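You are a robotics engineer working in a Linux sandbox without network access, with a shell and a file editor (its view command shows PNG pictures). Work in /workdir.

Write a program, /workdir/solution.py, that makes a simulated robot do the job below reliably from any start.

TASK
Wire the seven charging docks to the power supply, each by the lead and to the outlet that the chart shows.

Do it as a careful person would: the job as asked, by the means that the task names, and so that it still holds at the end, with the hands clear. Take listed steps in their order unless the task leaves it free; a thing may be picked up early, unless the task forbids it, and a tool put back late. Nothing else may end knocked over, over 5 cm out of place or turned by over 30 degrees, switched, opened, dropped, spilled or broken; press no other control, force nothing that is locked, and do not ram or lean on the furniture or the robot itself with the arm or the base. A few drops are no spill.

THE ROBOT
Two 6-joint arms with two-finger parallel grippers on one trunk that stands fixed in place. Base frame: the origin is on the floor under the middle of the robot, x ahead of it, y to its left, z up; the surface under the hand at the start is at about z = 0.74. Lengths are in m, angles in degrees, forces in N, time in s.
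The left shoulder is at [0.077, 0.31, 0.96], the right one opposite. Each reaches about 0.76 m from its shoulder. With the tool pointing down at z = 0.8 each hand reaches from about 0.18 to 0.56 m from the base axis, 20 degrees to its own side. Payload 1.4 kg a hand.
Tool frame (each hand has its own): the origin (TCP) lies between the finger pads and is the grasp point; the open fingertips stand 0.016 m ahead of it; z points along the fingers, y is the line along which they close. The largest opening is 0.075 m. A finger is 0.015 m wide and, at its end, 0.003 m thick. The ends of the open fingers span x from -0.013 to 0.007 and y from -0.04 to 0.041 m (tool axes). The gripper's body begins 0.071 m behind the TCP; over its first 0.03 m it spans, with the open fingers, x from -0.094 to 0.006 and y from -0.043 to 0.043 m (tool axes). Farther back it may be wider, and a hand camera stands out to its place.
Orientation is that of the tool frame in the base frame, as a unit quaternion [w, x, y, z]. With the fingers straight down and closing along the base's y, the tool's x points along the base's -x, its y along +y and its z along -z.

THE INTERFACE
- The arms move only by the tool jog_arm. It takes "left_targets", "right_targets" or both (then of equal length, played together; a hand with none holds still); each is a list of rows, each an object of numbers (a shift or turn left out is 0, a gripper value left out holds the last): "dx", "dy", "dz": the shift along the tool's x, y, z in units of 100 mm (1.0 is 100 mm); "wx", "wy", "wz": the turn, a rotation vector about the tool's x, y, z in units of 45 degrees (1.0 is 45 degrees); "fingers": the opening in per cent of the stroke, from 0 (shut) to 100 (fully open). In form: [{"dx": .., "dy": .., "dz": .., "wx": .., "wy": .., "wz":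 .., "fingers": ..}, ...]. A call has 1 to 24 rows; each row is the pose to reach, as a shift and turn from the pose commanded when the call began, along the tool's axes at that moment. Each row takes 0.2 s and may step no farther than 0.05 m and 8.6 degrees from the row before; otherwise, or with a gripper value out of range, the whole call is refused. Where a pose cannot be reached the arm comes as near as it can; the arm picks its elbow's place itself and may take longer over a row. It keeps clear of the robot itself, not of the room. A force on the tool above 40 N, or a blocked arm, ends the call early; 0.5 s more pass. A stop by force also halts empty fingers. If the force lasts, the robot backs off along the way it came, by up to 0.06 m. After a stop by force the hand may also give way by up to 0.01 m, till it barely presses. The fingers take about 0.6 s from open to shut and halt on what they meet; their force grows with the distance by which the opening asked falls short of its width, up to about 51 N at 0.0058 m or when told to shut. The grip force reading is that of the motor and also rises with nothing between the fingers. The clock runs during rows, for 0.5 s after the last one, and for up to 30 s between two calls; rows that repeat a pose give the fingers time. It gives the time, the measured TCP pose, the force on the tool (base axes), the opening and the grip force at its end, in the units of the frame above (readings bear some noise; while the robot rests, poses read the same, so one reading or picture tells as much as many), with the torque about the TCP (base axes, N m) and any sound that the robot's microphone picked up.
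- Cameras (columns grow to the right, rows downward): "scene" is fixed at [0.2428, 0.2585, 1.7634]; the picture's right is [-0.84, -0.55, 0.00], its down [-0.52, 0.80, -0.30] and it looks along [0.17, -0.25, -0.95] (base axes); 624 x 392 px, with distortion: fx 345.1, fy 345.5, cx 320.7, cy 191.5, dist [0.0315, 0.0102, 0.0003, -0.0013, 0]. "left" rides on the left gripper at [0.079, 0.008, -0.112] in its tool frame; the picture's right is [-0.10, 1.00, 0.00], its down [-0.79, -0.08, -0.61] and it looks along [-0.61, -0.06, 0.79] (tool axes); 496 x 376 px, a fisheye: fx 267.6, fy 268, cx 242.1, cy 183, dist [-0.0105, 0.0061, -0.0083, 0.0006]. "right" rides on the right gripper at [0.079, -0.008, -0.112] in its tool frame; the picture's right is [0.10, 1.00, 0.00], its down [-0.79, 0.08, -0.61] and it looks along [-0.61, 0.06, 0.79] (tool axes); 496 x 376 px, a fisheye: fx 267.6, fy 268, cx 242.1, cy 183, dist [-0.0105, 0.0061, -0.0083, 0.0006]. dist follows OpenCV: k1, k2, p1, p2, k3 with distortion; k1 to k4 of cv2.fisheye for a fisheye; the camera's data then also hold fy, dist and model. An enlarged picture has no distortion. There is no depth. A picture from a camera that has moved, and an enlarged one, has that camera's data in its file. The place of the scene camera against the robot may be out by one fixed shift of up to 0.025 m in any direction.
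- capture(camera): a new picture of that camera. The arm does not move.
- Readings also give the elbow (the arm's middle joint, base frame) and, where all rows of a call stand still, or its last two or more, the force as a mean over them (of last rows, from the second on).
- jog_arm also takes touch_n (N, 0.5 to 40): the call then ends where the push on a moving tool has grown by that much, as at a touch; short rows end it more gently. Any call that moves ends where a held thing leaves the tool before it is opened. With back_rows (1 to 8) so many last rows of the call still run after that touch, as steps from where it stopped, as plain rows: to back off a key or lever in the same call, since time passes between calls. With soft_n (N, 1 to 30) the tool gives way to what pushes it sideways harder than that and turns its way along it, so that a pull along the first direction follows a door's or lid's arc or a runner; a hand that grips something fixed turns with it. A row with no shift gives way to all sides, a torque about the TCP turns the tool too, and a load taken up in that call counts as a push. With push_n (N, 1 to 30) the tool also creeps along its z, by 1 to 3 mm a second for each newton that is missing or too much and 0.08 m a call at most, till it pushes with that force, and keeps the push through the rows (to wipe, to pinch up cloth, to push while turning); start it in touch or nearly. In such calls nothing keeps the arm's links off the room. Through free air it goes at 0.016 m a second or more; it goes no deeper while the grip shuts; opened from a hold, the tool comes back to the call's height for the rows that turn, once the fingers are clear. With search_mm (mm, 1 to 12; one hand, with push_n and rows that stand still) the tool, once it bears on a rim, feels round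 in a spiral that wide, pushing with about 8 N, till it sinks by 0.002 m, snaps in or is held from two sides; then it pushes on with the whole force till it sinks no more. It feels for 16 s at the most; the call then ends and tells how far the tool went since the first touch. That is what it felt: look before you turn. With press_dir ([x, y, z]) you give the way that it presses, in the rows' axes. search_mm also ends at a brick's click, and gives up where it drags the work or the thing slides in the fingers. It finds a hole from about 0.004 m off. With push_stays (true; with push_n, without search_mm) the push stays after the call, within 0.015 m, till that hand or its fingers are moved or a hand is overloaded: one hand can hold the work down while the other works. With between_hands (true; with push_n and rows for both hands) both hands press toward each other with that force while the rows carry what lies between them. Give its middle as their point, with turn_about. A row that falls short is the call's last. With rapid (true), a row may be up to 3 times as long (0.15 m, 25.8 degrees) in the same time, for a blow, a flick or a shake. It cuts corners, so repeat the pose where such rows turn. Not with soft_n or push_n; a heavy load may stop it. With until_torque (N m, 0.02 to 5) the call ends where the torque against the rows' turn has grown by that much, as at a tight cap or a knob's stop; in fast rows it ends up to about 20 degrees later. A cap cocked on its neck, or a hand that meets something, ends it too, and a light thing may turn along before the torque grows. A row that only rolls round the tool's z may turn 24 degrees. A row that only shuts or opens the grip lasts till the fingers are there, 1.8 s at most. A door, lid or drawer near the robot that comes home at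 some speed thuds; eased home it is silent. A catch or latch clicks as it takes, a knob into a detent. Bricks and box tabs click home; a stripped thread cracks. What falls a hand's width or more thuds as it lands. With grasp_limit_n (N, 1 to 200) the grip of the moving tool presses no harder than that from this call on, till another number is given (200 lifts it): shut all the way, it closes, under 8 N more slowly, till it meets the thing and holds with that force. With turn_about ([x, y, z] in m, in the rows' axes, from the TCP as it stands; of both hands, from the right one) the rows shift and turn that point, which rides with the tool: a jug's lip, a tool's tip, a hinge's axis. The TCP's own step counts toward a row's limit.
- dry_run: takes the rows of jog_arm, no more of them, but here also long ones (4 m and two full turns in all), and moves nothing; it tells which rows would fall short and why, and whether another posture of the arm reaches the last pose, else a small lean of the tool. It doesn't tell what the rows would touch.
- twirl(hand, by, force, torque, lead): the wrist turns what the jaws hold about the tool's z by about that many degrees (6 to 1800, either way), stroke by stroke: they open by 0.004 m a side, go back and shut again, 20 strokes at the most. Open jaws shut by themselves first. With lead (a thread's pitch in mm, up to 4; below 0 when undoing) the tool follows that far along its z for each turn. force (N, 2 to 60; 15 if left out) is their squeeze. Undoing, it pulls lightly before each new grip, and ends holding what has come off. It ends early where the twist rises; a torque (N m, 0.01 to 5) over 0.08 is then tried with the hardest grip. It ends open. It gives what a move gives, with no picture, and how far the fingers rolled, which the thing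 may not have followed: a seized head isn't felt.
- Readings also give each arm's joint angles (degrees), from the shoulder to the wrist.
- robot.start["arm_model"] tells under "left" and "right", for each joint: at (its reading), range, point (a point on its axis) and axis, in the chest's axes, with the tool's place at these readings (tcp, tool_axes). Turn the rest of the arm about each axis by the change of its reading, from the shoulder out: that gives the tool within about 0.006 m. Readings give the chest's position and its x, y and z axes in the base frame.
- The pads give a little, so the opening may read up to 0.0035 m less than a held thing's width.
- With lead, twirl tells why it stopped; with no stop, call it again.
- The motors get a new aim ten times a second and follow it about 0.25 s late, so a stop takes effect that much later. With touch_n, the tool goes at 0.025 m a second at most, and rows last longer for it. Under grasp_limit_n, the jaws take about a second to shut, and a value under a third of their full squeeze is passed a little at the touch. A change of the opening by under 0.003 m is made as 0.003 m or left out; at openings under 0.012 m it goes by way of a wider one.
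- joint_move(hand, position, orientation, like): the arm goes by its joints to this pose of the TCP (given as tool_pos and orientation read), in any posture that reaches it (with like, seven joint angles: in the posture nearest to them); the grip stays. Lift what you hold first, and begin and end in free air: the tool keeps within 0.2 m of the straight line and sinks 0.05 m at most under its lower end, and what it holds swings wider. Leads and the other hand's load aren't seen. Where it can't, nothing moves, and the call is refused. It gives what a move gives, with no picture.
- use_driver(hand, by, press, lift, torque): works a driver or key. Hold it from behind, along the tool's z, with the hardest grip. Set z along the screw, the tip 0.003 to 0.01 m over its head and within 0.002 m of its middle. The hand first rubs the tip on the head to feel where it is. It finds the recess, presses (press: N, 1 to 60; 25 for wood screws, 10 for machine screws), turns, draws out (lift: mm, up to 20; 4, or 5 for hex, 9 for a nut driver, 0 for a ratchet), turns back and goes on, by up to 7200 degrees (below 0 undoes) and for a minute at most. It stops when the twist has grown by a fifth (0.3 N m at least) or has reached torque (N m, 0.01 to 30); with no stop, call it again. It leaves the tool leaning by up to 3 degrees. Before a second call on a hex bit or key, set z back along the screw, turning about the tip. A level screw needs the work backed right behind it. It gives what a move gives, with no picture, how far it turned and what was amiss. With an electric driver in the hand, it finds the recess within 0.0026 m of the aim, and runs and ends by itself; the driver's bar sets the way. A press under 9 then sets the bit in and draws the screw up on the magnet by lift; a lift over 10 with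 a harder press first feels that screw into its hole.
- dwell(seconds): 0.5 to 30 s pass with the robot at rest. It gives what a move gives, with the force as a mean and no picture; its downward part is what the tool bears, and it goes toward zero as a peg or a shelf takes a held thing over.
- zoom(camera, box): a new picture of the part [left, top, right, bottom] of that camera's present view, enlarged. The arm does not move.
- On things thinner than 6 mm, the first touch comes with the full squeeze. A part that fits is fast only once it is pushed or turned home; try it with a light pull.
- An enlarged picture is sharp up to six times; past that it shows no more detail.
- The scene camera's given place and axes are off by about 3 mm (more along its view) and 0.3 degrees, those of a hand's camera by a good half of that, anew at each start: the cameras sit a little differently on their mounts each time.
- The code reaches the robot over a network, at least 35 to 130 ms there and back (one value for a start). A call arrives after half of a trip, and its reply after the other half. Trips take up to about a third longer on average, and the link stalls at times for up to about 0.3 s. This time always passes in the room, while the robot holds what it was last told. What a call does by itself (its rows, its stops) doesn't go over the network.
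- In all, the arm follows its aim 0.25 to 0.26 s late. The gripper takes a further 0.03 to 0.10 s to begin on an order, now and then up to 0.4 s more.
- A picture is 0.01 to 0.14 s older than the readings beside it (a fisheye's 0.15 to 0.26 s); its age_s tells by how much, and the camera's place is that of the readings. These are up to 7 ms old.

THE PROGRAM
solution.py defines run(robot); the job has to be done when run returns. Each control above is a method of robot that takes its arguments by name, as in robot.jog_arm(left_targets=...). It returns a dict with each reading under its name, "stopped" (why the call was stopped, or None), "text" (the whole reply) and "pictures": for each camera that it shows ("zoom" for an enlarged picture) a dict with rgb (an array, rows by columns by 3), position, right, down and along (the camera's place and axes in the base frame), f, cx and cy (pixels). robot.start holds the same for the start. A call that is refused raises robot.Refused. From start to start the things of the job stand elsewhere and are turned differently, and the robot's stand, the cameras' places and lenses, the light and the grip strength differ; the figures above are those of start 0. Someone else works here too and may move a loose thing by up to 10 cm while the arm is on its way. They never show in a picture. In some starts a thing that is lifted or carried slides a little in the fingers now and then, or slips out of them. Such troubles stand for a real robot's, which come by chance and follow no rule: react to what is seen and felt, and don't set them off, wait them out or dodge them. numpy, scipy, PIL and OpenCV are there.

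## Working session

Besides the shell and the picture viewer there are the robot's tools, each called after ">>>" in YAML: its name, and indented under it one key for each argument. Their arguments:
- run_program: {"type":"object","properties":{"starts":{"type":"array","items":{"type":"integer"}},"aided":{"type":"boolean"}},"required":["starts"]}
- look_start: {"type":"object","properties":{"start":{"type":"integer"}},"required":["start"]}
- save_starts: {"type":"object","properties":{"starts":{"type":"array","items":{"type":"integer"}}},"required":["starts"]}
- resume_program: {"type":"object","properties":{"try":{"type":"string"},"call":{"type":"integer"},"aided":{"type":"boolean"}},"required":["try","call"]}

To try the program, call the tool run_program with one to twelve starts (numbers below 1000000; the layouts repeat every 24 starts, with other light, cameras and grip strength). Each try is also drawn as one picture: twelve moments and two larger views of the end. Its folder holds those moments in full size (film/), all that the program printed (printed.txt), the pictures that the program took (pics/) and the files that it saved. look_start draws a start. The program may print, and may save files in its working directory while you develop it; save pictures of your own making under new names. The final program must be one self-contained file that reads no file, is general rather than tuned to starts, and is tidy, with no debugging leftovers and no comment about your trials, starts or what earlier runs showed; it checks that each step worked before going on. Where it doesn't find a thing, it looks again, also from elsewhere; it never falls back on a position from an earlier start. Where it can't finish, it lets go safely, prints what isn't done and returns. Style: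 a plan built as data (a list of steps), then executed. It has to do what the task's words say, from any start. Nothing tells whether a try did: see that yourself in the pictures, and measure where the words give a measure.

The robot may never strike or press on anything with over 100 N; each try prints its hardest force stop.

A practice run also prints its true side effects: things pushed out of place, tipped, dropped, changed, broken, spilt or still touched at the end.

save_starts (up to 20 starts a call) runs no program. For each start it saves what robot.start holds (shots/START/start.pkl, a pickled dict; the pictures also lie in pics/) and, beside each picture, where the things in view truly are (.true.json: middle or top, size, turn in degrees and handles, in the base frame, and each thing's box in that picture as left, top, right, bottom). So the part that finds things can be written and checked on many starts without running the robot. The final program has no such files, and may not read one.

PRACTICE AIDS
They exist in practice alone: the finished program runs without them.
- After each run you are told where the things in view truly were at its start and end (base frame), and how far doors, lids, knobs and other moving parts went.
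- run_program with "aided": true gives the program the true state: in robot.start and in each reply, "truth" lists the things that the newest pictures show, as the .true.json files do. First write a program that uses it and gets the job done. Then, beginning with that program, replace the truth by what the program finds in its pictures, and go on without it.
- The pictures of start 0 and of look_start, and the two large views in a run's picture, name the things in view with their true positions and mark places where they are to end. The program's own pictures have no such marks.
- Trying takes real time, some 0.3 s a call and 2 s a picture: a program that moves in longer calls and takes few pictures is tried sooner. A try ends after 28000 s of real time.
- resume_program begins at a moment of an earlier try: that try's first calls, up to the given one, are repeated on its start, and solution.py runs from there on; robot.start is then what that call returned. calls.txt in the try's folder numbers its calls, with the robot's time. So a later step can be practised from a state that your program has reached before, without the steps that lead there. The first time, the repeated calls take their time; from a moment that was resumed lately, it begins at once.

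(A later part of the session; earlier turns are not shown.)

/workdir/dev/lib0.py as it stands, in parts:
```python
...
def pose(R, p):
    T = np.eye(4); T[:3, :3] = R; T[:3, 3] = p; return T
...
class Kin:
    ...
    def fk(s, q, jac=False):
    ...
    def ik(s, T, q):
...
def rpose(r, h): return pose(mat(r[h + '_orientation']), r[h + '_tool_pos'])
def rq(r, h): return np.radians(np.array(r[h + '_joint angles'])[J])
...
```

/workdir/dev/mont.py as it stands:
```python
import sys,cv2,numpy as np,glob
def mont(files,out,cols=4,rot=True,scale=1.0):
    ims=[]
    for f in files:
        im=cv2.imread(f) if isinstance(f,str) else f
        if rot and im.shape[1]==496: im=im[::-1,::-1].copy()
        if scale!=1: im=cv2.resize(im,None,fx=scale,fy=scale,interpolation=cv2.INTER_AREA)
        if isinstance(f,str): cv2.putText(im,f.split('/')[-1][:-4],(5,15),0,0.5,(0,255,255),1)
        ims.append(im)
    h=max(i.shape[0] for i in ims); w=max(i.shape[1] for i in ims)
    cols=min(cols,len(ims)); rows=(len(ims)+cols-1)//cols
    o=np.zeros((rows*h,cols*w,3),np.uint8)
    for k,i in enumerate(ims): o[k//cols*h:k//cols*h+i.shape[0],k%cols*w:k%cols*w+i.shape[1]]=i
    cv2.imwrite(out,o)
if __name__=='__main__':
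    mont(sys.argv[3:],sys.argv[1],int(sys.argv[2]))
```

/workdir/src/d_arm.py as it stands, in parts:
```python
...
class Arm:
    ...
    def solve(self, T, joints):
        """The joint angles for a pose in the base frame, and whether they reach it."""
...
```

>>> run_program:
  starts: [16]

```text
start 16: the program ran to its end; ended at 115 s after 69 calls; force stops 1, the hardest at 40 N; side effects: none; picture: runs/008_start16/film.png
truly, at the start (base frame, m): red lead middle [0.399, 0.104, 0.744]; red plug middle [0.505, 0.149, 0.747], turned 102.0 degrees; red plug middle [0.515, 0.104, 0.747], turned 102.0 degrees; blue lead middle [0.274, 0.101, 0.743]; blue plug middle [0.39, 0.087, 0.747], turned 72.0 degrees; blue plug middle [0.376, 0.045, 0.747], turned 74.0 degrees; yellow lead middle [0.327, 0.012, 0.743]; yellow plug middle [0.443, 0.027, 0.747], turned 88.0 degrees; yellow plug middle [0.44, -0.018, 0.747], turned 86.0 degrees; green lead middle [0.313, -0.165, 0.743]; green plug middle [0.41, -0.1, 0.747], turned 113.0 degrees; green plug middle [0.428, -0.142, 0.747], turned 113.0 degrees; white lead middle [0.267, -0.24, 0.743]; white plug middle [0.373, -0.189, 0.747], turned 105.0 degrees; white plug middle [0.384, -0.233, 0.747], turned 105.0 degrees; orange lead middle [0.265, -0.334, 0.743]
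truly, at the end (base frame, m): red lead middle [0.399, 0.104, 0.744]; red plug middle [0.505, 0.149, 0.747], turned 102.0 degrees; red plug middle [0.515, 0.104, 0.747], turned 102.0 degrees; blue lead middle [0.274, 0.101, 0.743]; blue plug middle [0.39, 0.087, 0.747], turned 72.0 degrees; blue plug middle [0.376, 0.045, 0.747], turned 74.0 degrees; yellow lead middle [0.327, 0.012, 0.743]; yellow plug middle [0.443, 0.027, 0.747], turned 88.0 degrees; yellow plug middle [0.44, -0.018, 0.747], turned 86.0 degrees; green lead middle [0.347, -0.123, 0.743]; green plug middle [0.447, -0.08, 0.747], turned 93.0 degrees; green plug middle [0.471, -0.124, 0.747], turned 98.0 degrees; white lead middle [0.267, -0.24, 0.743]; white plug middle [0.373, -0.188, 0.747], turned 105.0 degrees; white plug middle [0.384, -0.233, 0.747], turned 105.0 degrees; orange lead middle [0.265, -0.334, 0.743]
0.26,  0.04,  0.06]))
[c35 v13] push None (array([ 5.65, -2.44, -8.76]), array([-4.21, 10.8 ,  1.49])) 19.699999999999996
time_s: 61.9
right_tool_pos: [0.4722, -0.1241, 0.769]
right_orientation: [0.141, -0.025, 0.989, -0.045]
right_wrist_force: [-12.7, -3.4, 11.3]
right_mean force: [-15.07, -3.82, 4.18]
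right_wrist_torque: [0.26, -0.47, 0.05]
right_width: 0.0133
right_finger_force: 60.2
right_joint angles: [25.3, 47.7, 0.0, 85.9, 33.5, 101.1, 21.1]
right_elbow: [0.255, -0.2079, 1.1381]
right joints allow a turn about the tool's z of: [90.0, -140.0]
the right tool went since the first touch: [0.0018, -0.0006, 0.0007]
[c36 v14] seen [  2.71  -2.73 -10.45] 0.6666666666666666 (array([ 3.94, -2.69, -7.67]), array([-4.17, 10.87,  1.55]))
[c37 v14] open (array([ 4.1 , -4.71, -8.05]), array([-4.4 , 11.01,  1.25])) [-12.9, -4.4, 12.1]
[c39 v15] after [ 4.01 -0.76 -0.93] 0.09259259259259259
[c43 v16] close [-84.2   21.13 -17.41] 22.594854172854607 0.8297616770204287 0.09259259259259259
[c48 v16] trim False [ 42.87  20.25  22.78   6.03 -11.82  -0.94]
[c49 v16] down [ 68.63  37.39  15.49   8.72 -16.68  -0.99] [0.1, 0.4, -0.2]
[c51 v17] grip 0.0 42.5 None
[c53 v18] held [  7.04  -0.05 -10.43  -0.    -0.07  -0.01] 0.0 0.0
[c54 v18] pre (array([-15.32,   2.59,   3.88]), array([0.46, 0.2 , 0.58]))
[c55 v19] bear False [0. 0. 0. 0. 0. 0.]
[c55 v19] seen [-15.87   2.77   4.62] 0.0 (array([-15.92,   2.91,   4.59]), array([0.5 , 0.2 , 0.56]))
[c56 v19] near (array([-4.92,  0.07,  4.87]), array([ 0.47, -0.18,  0.11]))
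[c61 v19] trim False (array([-4.08,  1.78,  0.27]), array([ 1.05, -1.  ,  0.64]))
[c63 v20] push None (array([19.38,  0.51,  4.7 ]), array([ 2.47, 10.43,  3.8 ])) 20.10000000000001
time_s: 109.2
right_tool_pos: [0.5597, -0.1247, 0.8361]
right_orientation: [0.16, -0.03, 0.986, 0.018]
right_wrist_force: [-13.4, 3.3, -0.5]
right_mean force: [-16.61, -3.03, 4.96]
right_wrist_torque: [-0.11, -0.04, -0.01]
right_width: 0.0
right_finger_force: 42.8
right_joint angles: [19.2, 57.7, 0.0, 51.3, 52.7, 93.4, 15.1]
right_elbow: [0.2901, -0.2199, 1.1009]
right joints allow a turn about the tool's z of: [100.0, -130.0]
the right tool went since the first touch: [0.0002, -0.0011, 0.0024]
stops so far: 1, the hardest at 40 N
[c64 v21] seen [19.19  0.43  5.01] 0.0 (array([19.14,  0.32,  4.92]), array([ 2.72, 10.48,  3.9 ]))
[c65 v21] open (array([18.22,  9.27,  5.85]), array([ 4.58, 10.58,  4.75])) [-5.5, 6.1, 1.4]
[c67 v22] after [ 9.62  0.   -0.03] 0.0
real time 107 in calls 99
```

```bash
cd /workdir; head -32 runs/008_start16/printed.txt | cut -c1-250; python3 dev/mont.py v/a.png 4 $(ls runs/008_start16/pics/*zoom.png | sed -n '10,17p'); python3 -c "
import pickle
L=pickle.load(open('runs/008_start16/log.pkl','rb'))
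for i,c in enumerate(L['calls']):
    if c[2]['stopped']: print(i,c[2]['stopped'])
"
```

```text
[c17 v7] [-480.77  107.28 -767.07   -0.4    -0.85    0.49    0.     -0.51    1.28   -1.64   -1.25    1.24   -0.58    0.84   -3.42    0.4     0.13   -0.01] [[0.48 1.   0.93 1.07 0.92 0.79]
 [0.42 0.94 1.17 1.29 0.72 0.95]]
[c19 v8] [(array([-70.57, -21.91, -17.8 ]), np.float64(22.962630701992605), np.float64(1.0)), (array([-88.35,  21.18, -17.94]), np.float64(22.747391563206516), np.float64(1.0))]
[c21 v9] close [-64.41 -22.74 -17.53] 22.53868526802998 2.3704814835462424 1.0
[c24 v9] trim True [ 0.35 -0.12 30.32 -0.24 -0.65  0.22]
[c25 v9] down [-0.04  0.03  1.96  0.04 -0.08  0.07] [-1.0, 0.3, 9.3]
[c27 v10] grip 0.0134 60.3 None
[c29 v11] held [  5.04   0.51 -10.81  -0.    -1.81   0.22] 0.6666666666666666 0.0134
[c30 v11] pre (array([-13.84,   0.87,  -0.42]), array([0.21, 0.71, 0.38]))
[c31 v12] bear True [ 0.5   0.8  -0.92  0.12  0.18  0.23]
[c31 v12] seen [-13.4    2.27  -1.43] 0.7037037037037037 (array([-14.19,   1.25,  -0.61]), array([0.22, 0.73, 0.44]))
[c32 v12] near (array([-6.36, -0.38, -0.42]), array([-0.29,  0.29,  0.16]))
[c33 v12] trim True (array([-5.42, -0.12,  0.22]), array([-0.26,  0.04,  0.06]))
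[c35 v13] push None (array([ 5.65, -2.44, -8.76]), array([-4.21, 10.8 ,  1.49])) 19.699999999999996
time_s: 61.9
right_tool_pos: [0.4722, -0.1241, 0.769]
right_orientation: [0.141, -0.025, 0.989, -0.045]
right_wrist_force: [-12.7, -3.4, 11.3]
right_mean force: [-15.07, -3.82, 4.18]
right_wrist_torque: [0.26, -0.47, 0.05]
right_width: 0.0133
right_finger_force: 60.2
right_joint angles: [25.3, 47.7, 0.0, 85.9, 33.5, 101.1, 21.1]
right_elbow: [0.255, -0.2079, 1.1381]
right joints allow a turn about the tool's z of: [90.0, -140.0]
the right tool went since the first touch: [0.0018, -0.0006, 0.0007]
[c36 v14] seen [  2.71  -2.73 -10.45] 0.6666666666666666 (array([ 3.94, -2.69, -7.67]), array([-4.17, 10.87,  1.55]))
[c37 v14] open (array([ 4.1 , -4.71, -8.05]), array([-4.4 , 11.01,  1.25])) [-12.9, -4.4, 12.1]
[c39 v15] after [ 4.01 -0.76 -0.93] 0.09259259259259259
[c43 v16] close [-84.2   21.13 -17.41] 22.594854172854607 0.8297616770204287 0.09259259259259259
[c48 v16] trim False [ 42.87  20.25  22.78   6.03 -11.82  -0.94]
[c49 v16] down [ 68.63  37.39  15.49   8.72 -16.68  -0.99] [0.1, 0.4, -0.2]
48 stopped in row 7 (right hand): the force on the tool passed its limit at 40 N (the readings are from after the stop); the commanded pose is now the measured one
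```

View /workdir/v/a.png

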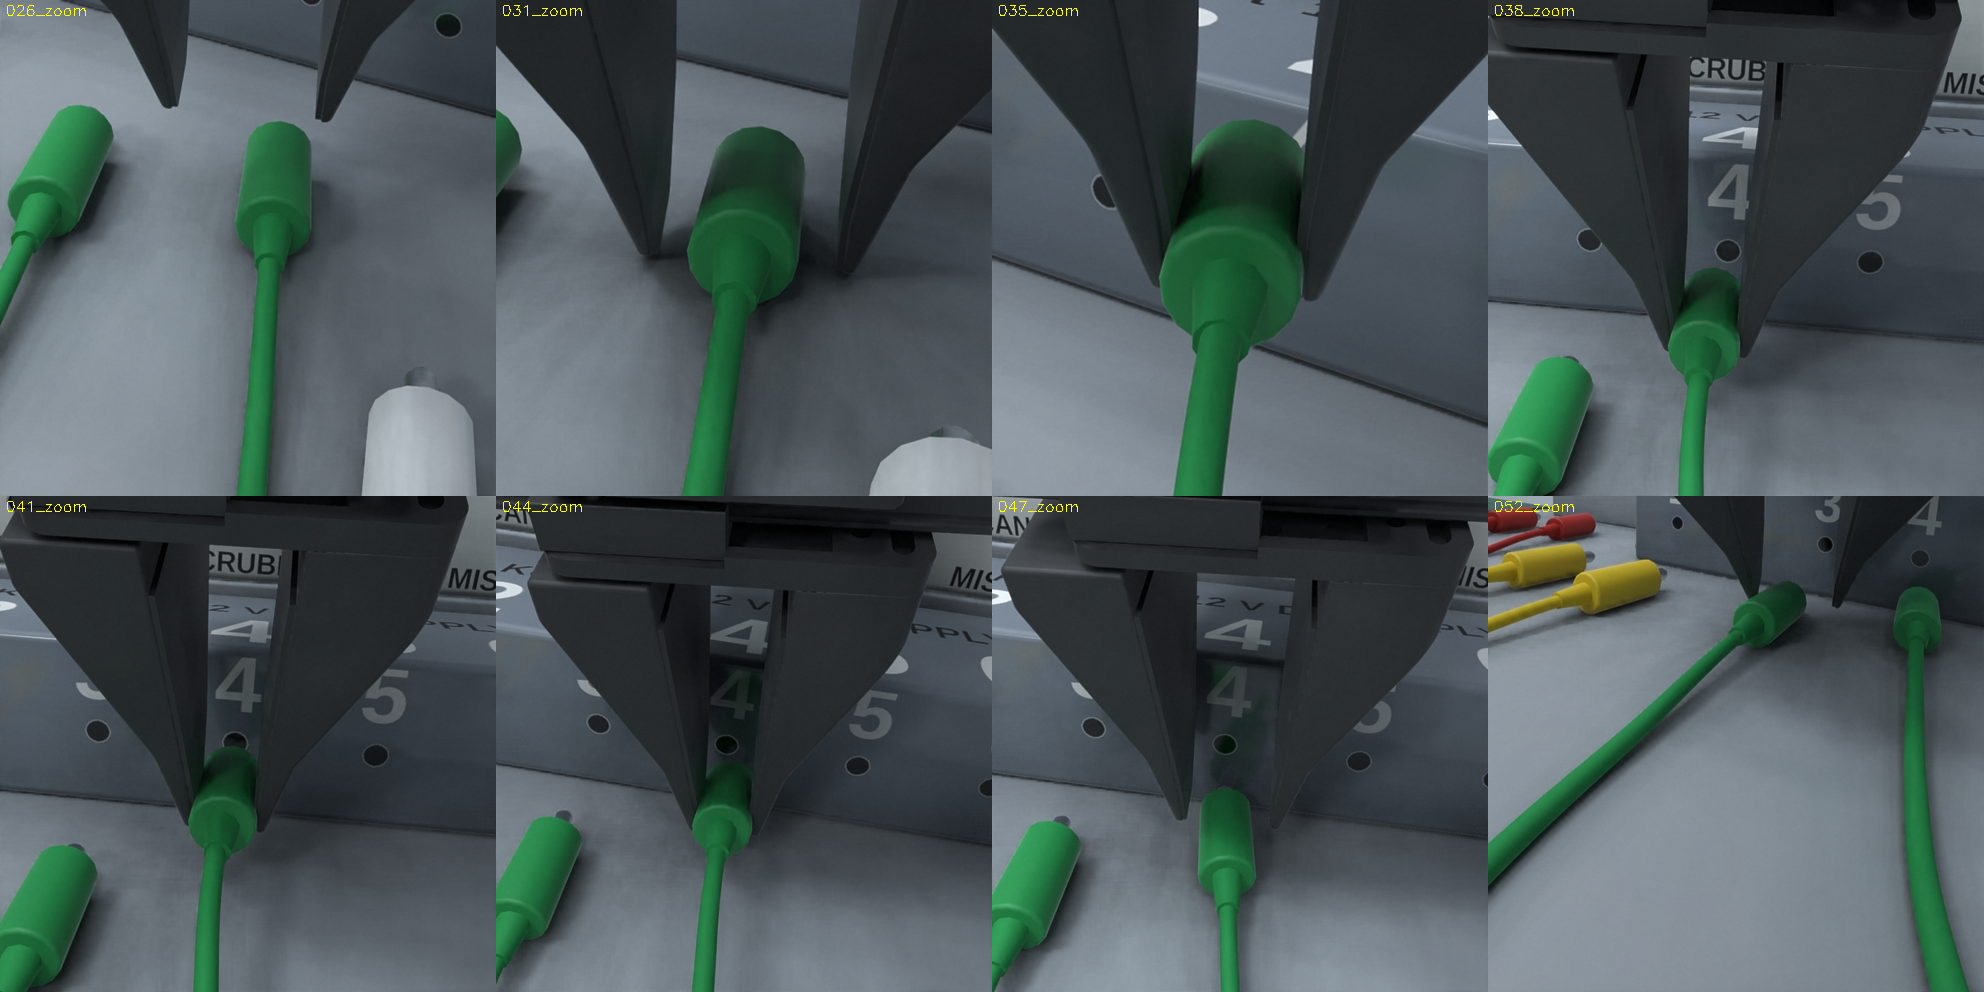

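```bash
cd /workdir; cat > dev/t8.py <<'EOF'
import sys; sys.path.insert(0,'/workdir/dev')
from lib0 import *
np.set_printoptions(suppress=True,precision=2,linewidth=170)
L=pickle.load(open('runs/008_start16/log.pkl','rb'))
st=pickle.load(open('shots/16/start.pkl','rb')); K=Kin(st,'right')
Tc=K.T0.copy(); D=[];W=[];JJ=[]
for i,(n,k,r,_) in enumerate(L['calls'][:34]):
    if n=='jog_arm' and 'right_targets' in k:
        w=k['right_targets'][-1]
        Tc=Tc@pose(Rot.from_rotvec(np.array([w['wx'],w['wy'],w['wz']])*np.pi/4).as_matrix(),np.array([w['dx'],w['dy'],w['dz']])/10)
        q=K.ik(rpose(r,'right'),rq(r,'right'))[0]; e=K.ik(Tc,q)[0]-q
        wr=np.r_[r['right_wrist_force'],r['right_wrist_torque']]; Jm=K.fk(q,True)[1]
        print(i,np.degrees(e),wr,-Jm.T@wr, -np.linalg.solve(Jm.T,e*[80,80,80,10,10,10]))
        D.append(e);W.append(wr);JJ.append(Jm)
for i in (34,62):
    r=L['calls'][i][2]; Jm=K.fk(rq(r,'right'),True)[1]; print(-Jm.T@np.r_[r['right_wrist_force'],r['right_wrist_torque']])
EOF
python3 dev/t8.py
```

```text
1 [ 0.48  1.03 -0.82 -1.26  1.11  0.76] [-3.5  -4.7  -1.5  -0.04  0.1   0.11] [ 0.52 -0.85 -2.23 -1.53 -0.18  0.32] [-6.18 -8.78 -1.32  1.9  -1.44  0.58]
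3 [-0.38  0.86  0.88 -1.6  -0.72 -1.07] [-0.7   1.2   2.6  -0.07  0.04 -0.07] [-0.47  0.89  0.74  0.17  0.12 -0.08] [-0.03  2.88  6.09 -0.8   0.89 -0.47]
5 [-0.3   0.88 -1.03  1.04  0.56  0.93] [-5.5  -2.1   0.    0.06 -0.02  0.03] [ 0.1  -0.66 -2.07 -1.39  0.01  0.14] [-11.09  -3.71  -1.16   0.96  -2.9    0.5 ]
7 [-0.31 -0.95  0.8  -1.28 -0.86 -1.06] [ 5.3   1.5  -0.5  -0.04  0.09 -0.06] [-0.32  0.34  1.76  1.07  0.11 -0.05] [ 9.16  2.52 -0.18 -0.52  2.27 -0.2 ]
9 [-0.54  1.25 -1.57  1.27 -0.78 -1.1 ] [-6.5   2.6  -0.4  -0.08 -0.06 -0.08] [-0.69 -0.53 -2.23 -1.57  0.27 -0.3 ] [-15.89   5.09  -4.34  -0.96  -4.23  -0.69]
11 [ 0.42  0.93 -1.05  0.84  0.74  1.18] [-5.6  -2.4  -2.5   0.07 -0.03  0.03] [ 0.37 -0.95 -2.37 -1.39 -0.15  0.12] [-10.72  -4.73  -3.72   1.08  -2.75   0.22]
13 [ 0.34  0.7   1.22 -1.55  0.82  0.5 ] [ 1.3  -1.    3.5  -0.02  0.12  0.06] [ 0.42  1.22  1.28  0.41 -0.23  0.11] [ 4.47 -0.23  6.59 -0.02  1.89  0.02]
15 [ 0.64  1.09 -1.26  1.27  1.11  0.98] [-4.7  -4.    0.6   0.04 -0.02  0.08] [ 0.68 -0.44 -1.96 -1.32 -0.27  0.23] [-10.76  -9.42  -0.92   2.05  -2.89   0.94]
17 [ 0.18  0.33 -0.8   0.94 -1.    0.23] [-5.1  -2.9  -2.3  -0.07 -0.08  0.07] [-0.05 -1.18 -2.39 -1.42 -0.08  0.21] [-6.21 -4.65 -3.06  0.99 -1.82  0.13]
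19 [ 0.02  1.28  0.35 -0.89  0.7  -0.51] [ 0.2   0.9   2.7   0.03  0.11 -0.05] [-0.24  1.    0.82  0.25  0.15 -0.11] [-2.21 -1.    6.22  0.13  0.14 -0.02]
21 [-0.54  1.09 -1.73  1.63 -0.88 -0.96] [-5.2  -0.9   1.3   0.01 -0.06 -0.09] [-0.39 -0.37 -1.73 -1.03  0.14 -0.12] [-15.87  -4.02   1.29   1.11  -3.81  -0.24]
22 [-0.03 -0.04  0.43 -1.42  0.88  0.35] [1.6  0.5  1.3  0.   0.09 0.1 ] [-0.03  0.7   0.94  0.41  0.05  0.08] [ 3.25  1.21  1.28 -0.32  1.11  0.11]
23 [ 0.03  0.02 -0.16  1.58  0.77  0.1 ] [-0.3   0.4   0.6   0.09 -0.08  0.08] [-0.27  0.31  0.22  0.13  0.16  0.02] [-1.39 -1.01 -1.14  0.45 -0.63  0.12]
24 [-0.44  1.75  0.72 -1.91 -0.81  0.54] [-1.    0.3   9.3   0.04  0.1   0.06] [-0.32  3.24  1.75  0.45  0.18 -0.  ] [-1.22  1.34  9.25 -0.74  0.66 -0.07]
26 [-0.45  1.55  0.8  -1.35 -0.48  0.35] [-1.6  -0.6   7.4  -0.11  0.09  0.03] [-0.06  2.31  0.88  0.06 -0.05  0.06] [-0.36  1.78  8.1  -0.72  0.73 -0.07]
27 [-0.23 -1.36 -1.03  0.79 -0.5  -0.35] [-0.6   1.   -3.7  -0.02 -0.1  -0.09] [-0.37 -1.33 -0.98 -0.23  0.1  -0.11] [-1.5   0.63 -7.11  0.13 -0.96 -0.14]
29 [-0.32  0.95 -0.94  0.46 -0.08 -0.53] [-5.7  -3.    0.    0.05 -0.06 -0.08] [ 0.23 -1.14 -2.5  -1.45 -0.07  0.04] [-10.2   -4.18   2.07   1.02  -2.35   0.25]
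31 [-0.49  1.11 -1.32  0.63  0.71 -0.57] [-6.6  -2.9   1.7   0.12  0.   -0.02] [ 0.   -0.59 -2.37 -1.54  0.06  0.06] [-13.69  -5.53   2.08   1.46  -3.14   0.46]
32 [-0.01 -0.01  0.02 -1.42  0.75 -0.04] [-0.4  -0.3   0.1   0.02  0.1   0.05] [-0.   -0.13 -0.25 -0.19  0.06  0.05] [ 0.7   0.46  0.76 -0.08  0.51 -0.05]
[-0.89  2.9  -1.61 -2.46  0.21  0.11]
[-3.99 -1.69 -3.21 -2.82  1.14 -0.16]
```

```bash
cd /workdir && ls -la . src dev runs && cat src/a_base.py src/b_station.py
```

```text
.:
total 80
drwxr-xr-x 10 agent agent  4096 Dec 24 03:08 .
drwxr-xr-x 22 root  root   4096 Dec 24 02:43 ..
drwxr-xr-x  2 agent agent  4096 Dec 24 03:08 __pycache__
drwxr-xr-x  3 agent agent  4096 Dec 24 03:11 dev
drwxr-xr-x  2 agent agent  4096 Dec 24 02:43 pics
drwxr-xr-x 10 agent agent  4096 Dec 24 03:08 runs
drwxr-xr-x 26 agent agent  4096 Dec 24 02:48 shots
-rw-r--r--  1 agent agent 37594 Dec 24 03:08 solution.py
drwxr-xr-x  2 agent agent  4096 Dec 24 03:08 src
drwxr-xr-x  3 agent agent  4096 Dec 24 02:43 start0
drwxr-xr-x  2 agent agent  4096 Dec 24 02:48 v

dev:
total 172
drwxr-xr-x  3 agent agent   4096 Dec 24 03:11 .
drwxr-xr-x 10 agent agent   4096 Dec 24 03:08 ..
drwxr-xr-x  2 agent agent   4096 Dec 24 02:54 __pycache__
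-rwxr-xr-x  1 agent agent    110 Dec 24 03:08 build.sh
-rw-r--r--  1 agent agent 103627 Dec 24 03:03 cal.pkl
-rw-r--r--  1 agent agent   3674 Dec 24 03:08 exp1.py
-rw-r--r--  1 agent agent   1825 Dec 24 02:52 holes0.py
-rw-r--r--  1 agent agent   2745 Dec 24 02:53 lib0.py
-rw-r--r--  1 agent agent    797 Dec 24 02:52 mont.py
-rw-r--r--  1 agent agent   1908 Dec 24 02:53 t1.py
-rw-r--r--  1 agent agent    937 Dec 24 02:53 t2.py
-rw-r--r--  1 agent agent   1167 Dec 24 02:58 t3.py
-rw-r--r--  1 agent agent    934 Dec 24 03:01 t4.py
-rw-r--r--  1 agent agent    549 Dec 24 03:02 t5.py
-rw-r--r--  1 agent agent   1440 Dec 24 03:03 t6.py
-rw-r--r--  1 agent agent   1132 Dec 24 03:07 t7.py
-rw-r--r--  1 agent agent    967 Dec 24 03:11 t8.py
-rw-r--r--  1 agent agent   1465 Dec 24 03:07 tail_rec.py

runs:
total 40
drwxr-xr-x 10 agent agent 4096 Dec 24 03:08 .
drwxr-xr-x 10 agent agent 4096 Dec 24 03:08 ..
drwxr-xr-x  4 agent agent 4096 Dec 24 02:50 003_start0
drwxr-xr-x  4 agent agent 4096 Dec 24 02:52 004_start16
drwxr-xr-x  4 agent agent 4096 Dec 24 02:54 005_start16
drwxr-xr-x  4 agent agent 4096 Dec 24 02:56 006_start16
drwxr-xr-x  4 agent agent 4096 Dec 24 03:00 007_start0
drwxr-xr-x  4 agent agent 4096 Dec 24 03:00 007_start21
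drwxr-xr-x  4 agent agent 4096 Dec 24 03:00 007_start6
drwxr-xr-x  4 agent agent 4096 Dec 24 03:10 008_start16

src:
total 52
drwxr-xr-x  2 agent agent  4096 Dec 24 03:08 .
drwxr-xr-x 10 agent agent  4096 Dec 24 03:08 ..
-rw-r--r--  1 agent agent  4723 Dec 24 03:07 a_base.py
-rw-r--r--  1 agent agent  4835 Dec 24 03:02 b_station.py
-rw-r--r--  1 agent agent  9251 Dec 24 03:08 c_plugs.py
-rw-r--r--  1 agent agent 11062 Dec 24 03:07 d_arm.py
-rw-r--r--  1 agent agent  2584 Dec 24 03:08 e_cell.py
"""Wire seven charging docks to the power supply as the chart shows.

All geometry is in the station frame: its origin is the mouth of outlet 4, x points into the
sockets, y to the left and z up. The hand cameras place themselves in that frame by the sockets
and the print round them, so the errors of the arm's own readings drop out.
"""
from dataclasses import dataclass

import cv2
import numpy as np
from scipy import ndimage
from scipy.optimize import least_squares
from scipy.spatial.transform import Rotation

MM = 0.001
DEG = np.pi / 180

# The docks from left to right, and the chart: outlet, lead, dock.
DOCKS = ("torch", "radio", "scanner", "scrubber", "mister", "battery", "pager")
CHART = ((1, "red", "radio"), (2, "green", "torch"), (3, "blue", "scrubber"),
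         (4, "white", "scanner"), (5, "purple", "battery"), (6, "orange", "pager"),
         (7, "yellow", "mister"))

# Sizes of the station.
TABLE = -25 * MM
DOCK_FACE, DOCK_LEVEL = 75 * MM, 55 * MM
SOCKETS = {f"outlet {k + 1}": np.array([0, (3 - k) * 40 * MM, 0]) for k in range(7)}
SOCKETS.update({f"{name} dock": np.array([DOCK_FACE, (3 - k) * 90 * MM, DOCK_LEVEL])
                for k, name in enumerate(DOCKS)})
HOLES = np.array(list(SOCKETS.values()))


def on_station(spots, margin=0.0):
    """Whether spots of the table lie under or behind the supply or the docks' riser."""
    x, y = spots[..., 0] + margin, np.abs(spots[..., 1]) - margin
    return ((x > 0) & (y < 150 * MM)) | (x > 70 * MM)


class Trouble(Exception):
    """A step did not work out; the text says why."""


# ---------------------------------------------------------------------------------- geometry

def pose(rotation=np.eye(3), position=(0, 0, 0)):
    T = np.eye(4)
    T[:3, :3], T[:3, 3] = rotation, position
    return T


def turn(vector):
    return cv2.Rodrigues(np.asarray(vector, float))[0]


def turn_vector(rotation):
    return Rotation.from_matrix(rotation).as_rotvec()


def squared_up(matrix):
    u, _, v = np.linalg.svd(matrix)
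    return u @ v


def unit(vector):
    return vector / np.linalg.norm(vector, axis=-1, keepdims=True)


def apply(T, points):
    return np.asarray(points) @ T[:3, :3].T + T[:3, 3]


def nudged(T, step):
    """T shifted by step[:3] and turned about its own origin by step[3:], in outer axes."""
    return pose(turn(step[3:]) @ T[:3, :3], T[:3, 3] + step[:3])


def shifted(T, shift):
    return pose(T[:3, :3], T[:3, 3] + shift)


def difference(A, B):
    """The step that nudges B to A."""
    return np.r_[A[:3, 3] - B[:3, 3], turn_vector(A[:3, :3] @ B[:3, :3].T)]


def tool_pose(position, tilt, heading=0.0):
    """The tool with its fingers leaning by tilt from straight down toward the heading."""
    return pose(turn([0, 0, heading]) @ turn([0, -tilt, 0]) @ np.diag([-1.0, 1.0, -1.0]), position)


def camera_pose(picture):
    axes = np.array([picture["right"], picture["down"], picture["along"]], float).T
    return pose(squared_up(axes), picture["position"])


class View:
    """An enlarged picture and the pose of its camera."""

    def __init__(self, picture, camera):
        self.rgb = picture["rgb"].astype(np.float32)
        self.grey = np.log(self.rgb.mean(axis=2) + 4)
        self.focal = float(picture["f"])
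        self.centre = np.array([picture["cx"], picture["cy"]], float)
        self.camera = camera
        self.placed = False

    def local(self, points):
        return (np.asarray(points) - self.camera[:3, 3]) @ self.camera[:3, :3]

    def project(self, points):
        local = self.local(points)
        return local[..., :2] / np.maximum(local[..., 2:], 1e-3) * self.focal + self.centre

    def rays(self, pixels):
        flat = (np.asarray(pixels) - self.centre) / self.focal
        return np.concatenate([flat, np.ones_like(flat[..., :1])], axis=-1) @ self.camera[:3, :3].T

    def on_plane(self, pixels, axis, level):
        rays, eye = self.rays(pixels), self.camera[:3, 3]
        return eye + rays * (level - eye[axis]) / rays[..., axis:axis + 1]

    def inside(self, pixels, margin=0):
        size = np.array(self.grey.shape[::-1]) - 1
        return np.all((pixels >= margin) & (pixels <= size - margin), axis=-1)


def sample(image, pixels):
    """The image's values at pixels of any shape [..., 2]."""
    grid = np.asarray(pixels, np.float32)
    flat = grid.reshape(-1, grid.shape[-2], 2)
    values = cv2.remap(image, flat, None, cv2.INTER_LINEAR, borderMode=cv2.BORDER_REPLICATE)
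    return values.reshape(grid.shape[:-1] + image.shape[2:])


def peak_offset(before, at, after):
    """Where a parabola through three values round a peak has its top."""
    return np.clip(0.5 * (before - after) / np.minimum(before - 2 * at + after, -1e-9), -1, 1)


# ------------------------------------------------------------------------ seeing the station

def find_holes(view):
    """The middles of the dark round spots in a picture, in pixels."""
    grey = cv2.GaussianBlur(view.grey, (0, 0), 0.7)
    radii = view.focal * 3 * MM / np.geomspace(0.45, 0.12, 7)
    layers = []
    for radius in radii:
        soft = cv2.GaussianBlur(grey, (0, 0), radius / np.sqrt(2))
        xx, yy, xy = (cv2.Sobel(soft, cv2.CV_32F, *order) for order in ((2, 0), (0, 2), (1, 1)))
        layers.append(radius ** 2 / 16 * (xx + yy - np.sqrt((xx - yy) ** 2 + 4 * xy ** 2)))
    layers = np.array(layers)
    peaks = (layers == ndimage.maximum_filter(layers, size=(3, 5, 5))) & (layers > 0.04)
    angles = np.linspace(0, 2 * np.pi, 24, endpoint=False)
    fan = np.c_[np.cos(angles), np.sin(angles)][:, None] * np.linspace(0, 1.8, 19)[:, None]
    holes = []
    for layer, row, column in zip(*np.nonzero(peaks)):
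        middle, radius = np.array([column, row], float), radii[layer]
        if not view.inside(middle, 1.8 * radius):
            continue
        for _ in range(4):
            profile = sample(grey, middle + radius * fan)
            floor, rim = profile[:, :3].mean(), profile[:, 10:].max(axis=1)
            dark = np.clip(((floor + np.median(rim)) / 2 - profile) / 0.05 + 0.5, 0, 1)
            reach = np.minimum.accumulate(dark, axis=1).sum(axis=1) / 10
            middle = middle + 2 * radius * (reach[:, None] * fan[:, 10]).mean(axis=0)
        waves = np.abs(np.fft.rfft(reach)) / max(reach.sum(), 1e-6)
        if rim.min() - floor > 0.15 and waves[2] < 0.2 and np.linalg.norm(waves[3:]) < 0.04:
            if all(np.hypot(*(other - middle)) > 3 for other in holes):
                holes.append(middle)
    return np.array(holes).reshape(-1, 2)


def fit_camera(view, points, pixels, prior, slack, noise=0.3):
    """Moves the view's camera till points fall on their pixels, within slack of the prior.

    Returns each point's remaining error in pixels and the information matrix of the fit.
    """
    stiffness = np.diag(1 / np.square(slack))
    for lap in range(8):
        local, axes = view.local(points), view.camera[:3, :3]
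        error = pixels - view.project(points)
        slope = np.zeros((len(points), 2, 3))
        slope[:, 0, 0] = slope[:, 1, 1] = 1
        slope[:, :, 2] = -local[:, :2] / local[:, 2:]
        slope = slope @ axes.T * (view.focal / local[:, 2, None, None])
        lever = (points - view.camera[:3, 3])[:, None]
        slope = np.concatenate([-slope, np.cross(slope, lever)], axis=2)
        size = np.linalg.norm(error, axis=1)
        weight = 1 / noise ** 2 / (1 + (size / max(2 * noise, 1.5 * np.median(size))) ** 4)
        seen = np.einsum("n,nij,nik->jk", weight, slope, slope)
        pull = np.einsum("n,nij,ni->j", weight, slope, error)
        pull += stiffness @ difference(prior, view.camera)
        view.camera = nudged(view.camera, np.linalg.solve(seen + stiffness, pull))
    return np.linalg.norm(pixels - view.project(points), axis=1), seen


def pair_up(view, holes, tolerance):
    """The sockets that a hole lies near in the picture, and those holes."""
    gaps = np.linalg.norm(view.project(HOLES)[:, None] - holes, axis=2)
    near = gaps.min(axis=1) < tolerance
    return np.flatnonzero(near), holes[gaps.argmin(axis=1)[near]]


def recognise_station(view):
    """Places a view by the pattern of the sockets, knowing only roughly how it is turned."""
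    holes, prior = find_holes(view), view.camera
    slack = np.r_[[1.0] * 3, [5 * DEG] * 3]
    rays = view.rays(holes)
    flat = rays / rays[:, :1]
    options = []
    for a, b in np.ndindex(len(holes), len(holes)):
        step = flat[a] - flat[b]
        if step[1] < 0.1 or step[1] > 0.32 or abs(step[2]) > 0.3 * step[1]:
            continue
        for k in range(6):
            view.camera = pose(prior[:3, :3], HOLES[k] - flat[a] * 40 * MM / step[1])
            which, pixels = [k, k + 1], holes[[a, b]]
            for tolerance in (0.04, 0.02, 0.01, 0.003):
                fit_camera(view, HOLES[which], pixels, prior, slack)
                which, pixels = pair_up(view, holes, tolerance * view.focal)
                if len(which) < 3:
                    break
            else:
                if np.sum(which >= 7) >= 1 and np.sum(which < 7) >= 3:
                    options.append((len(which), view.camera, which, pixels))
    view.camera = prior
    if not options:
        return None
    count, camera, which, pixels = max(options, key=lambda option: option[0])
    rivals = [n for n, other, _, _ in options if abs(other[1, 3] - camera[1, 3]) > 20 * MM]
    if count < max([6] + [n + 1 for n in rivals]):
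        return None
    view.camera, view.placed = camera, True
    return fit_camera(view, HOLES[which], pixels, prior, slack)
```

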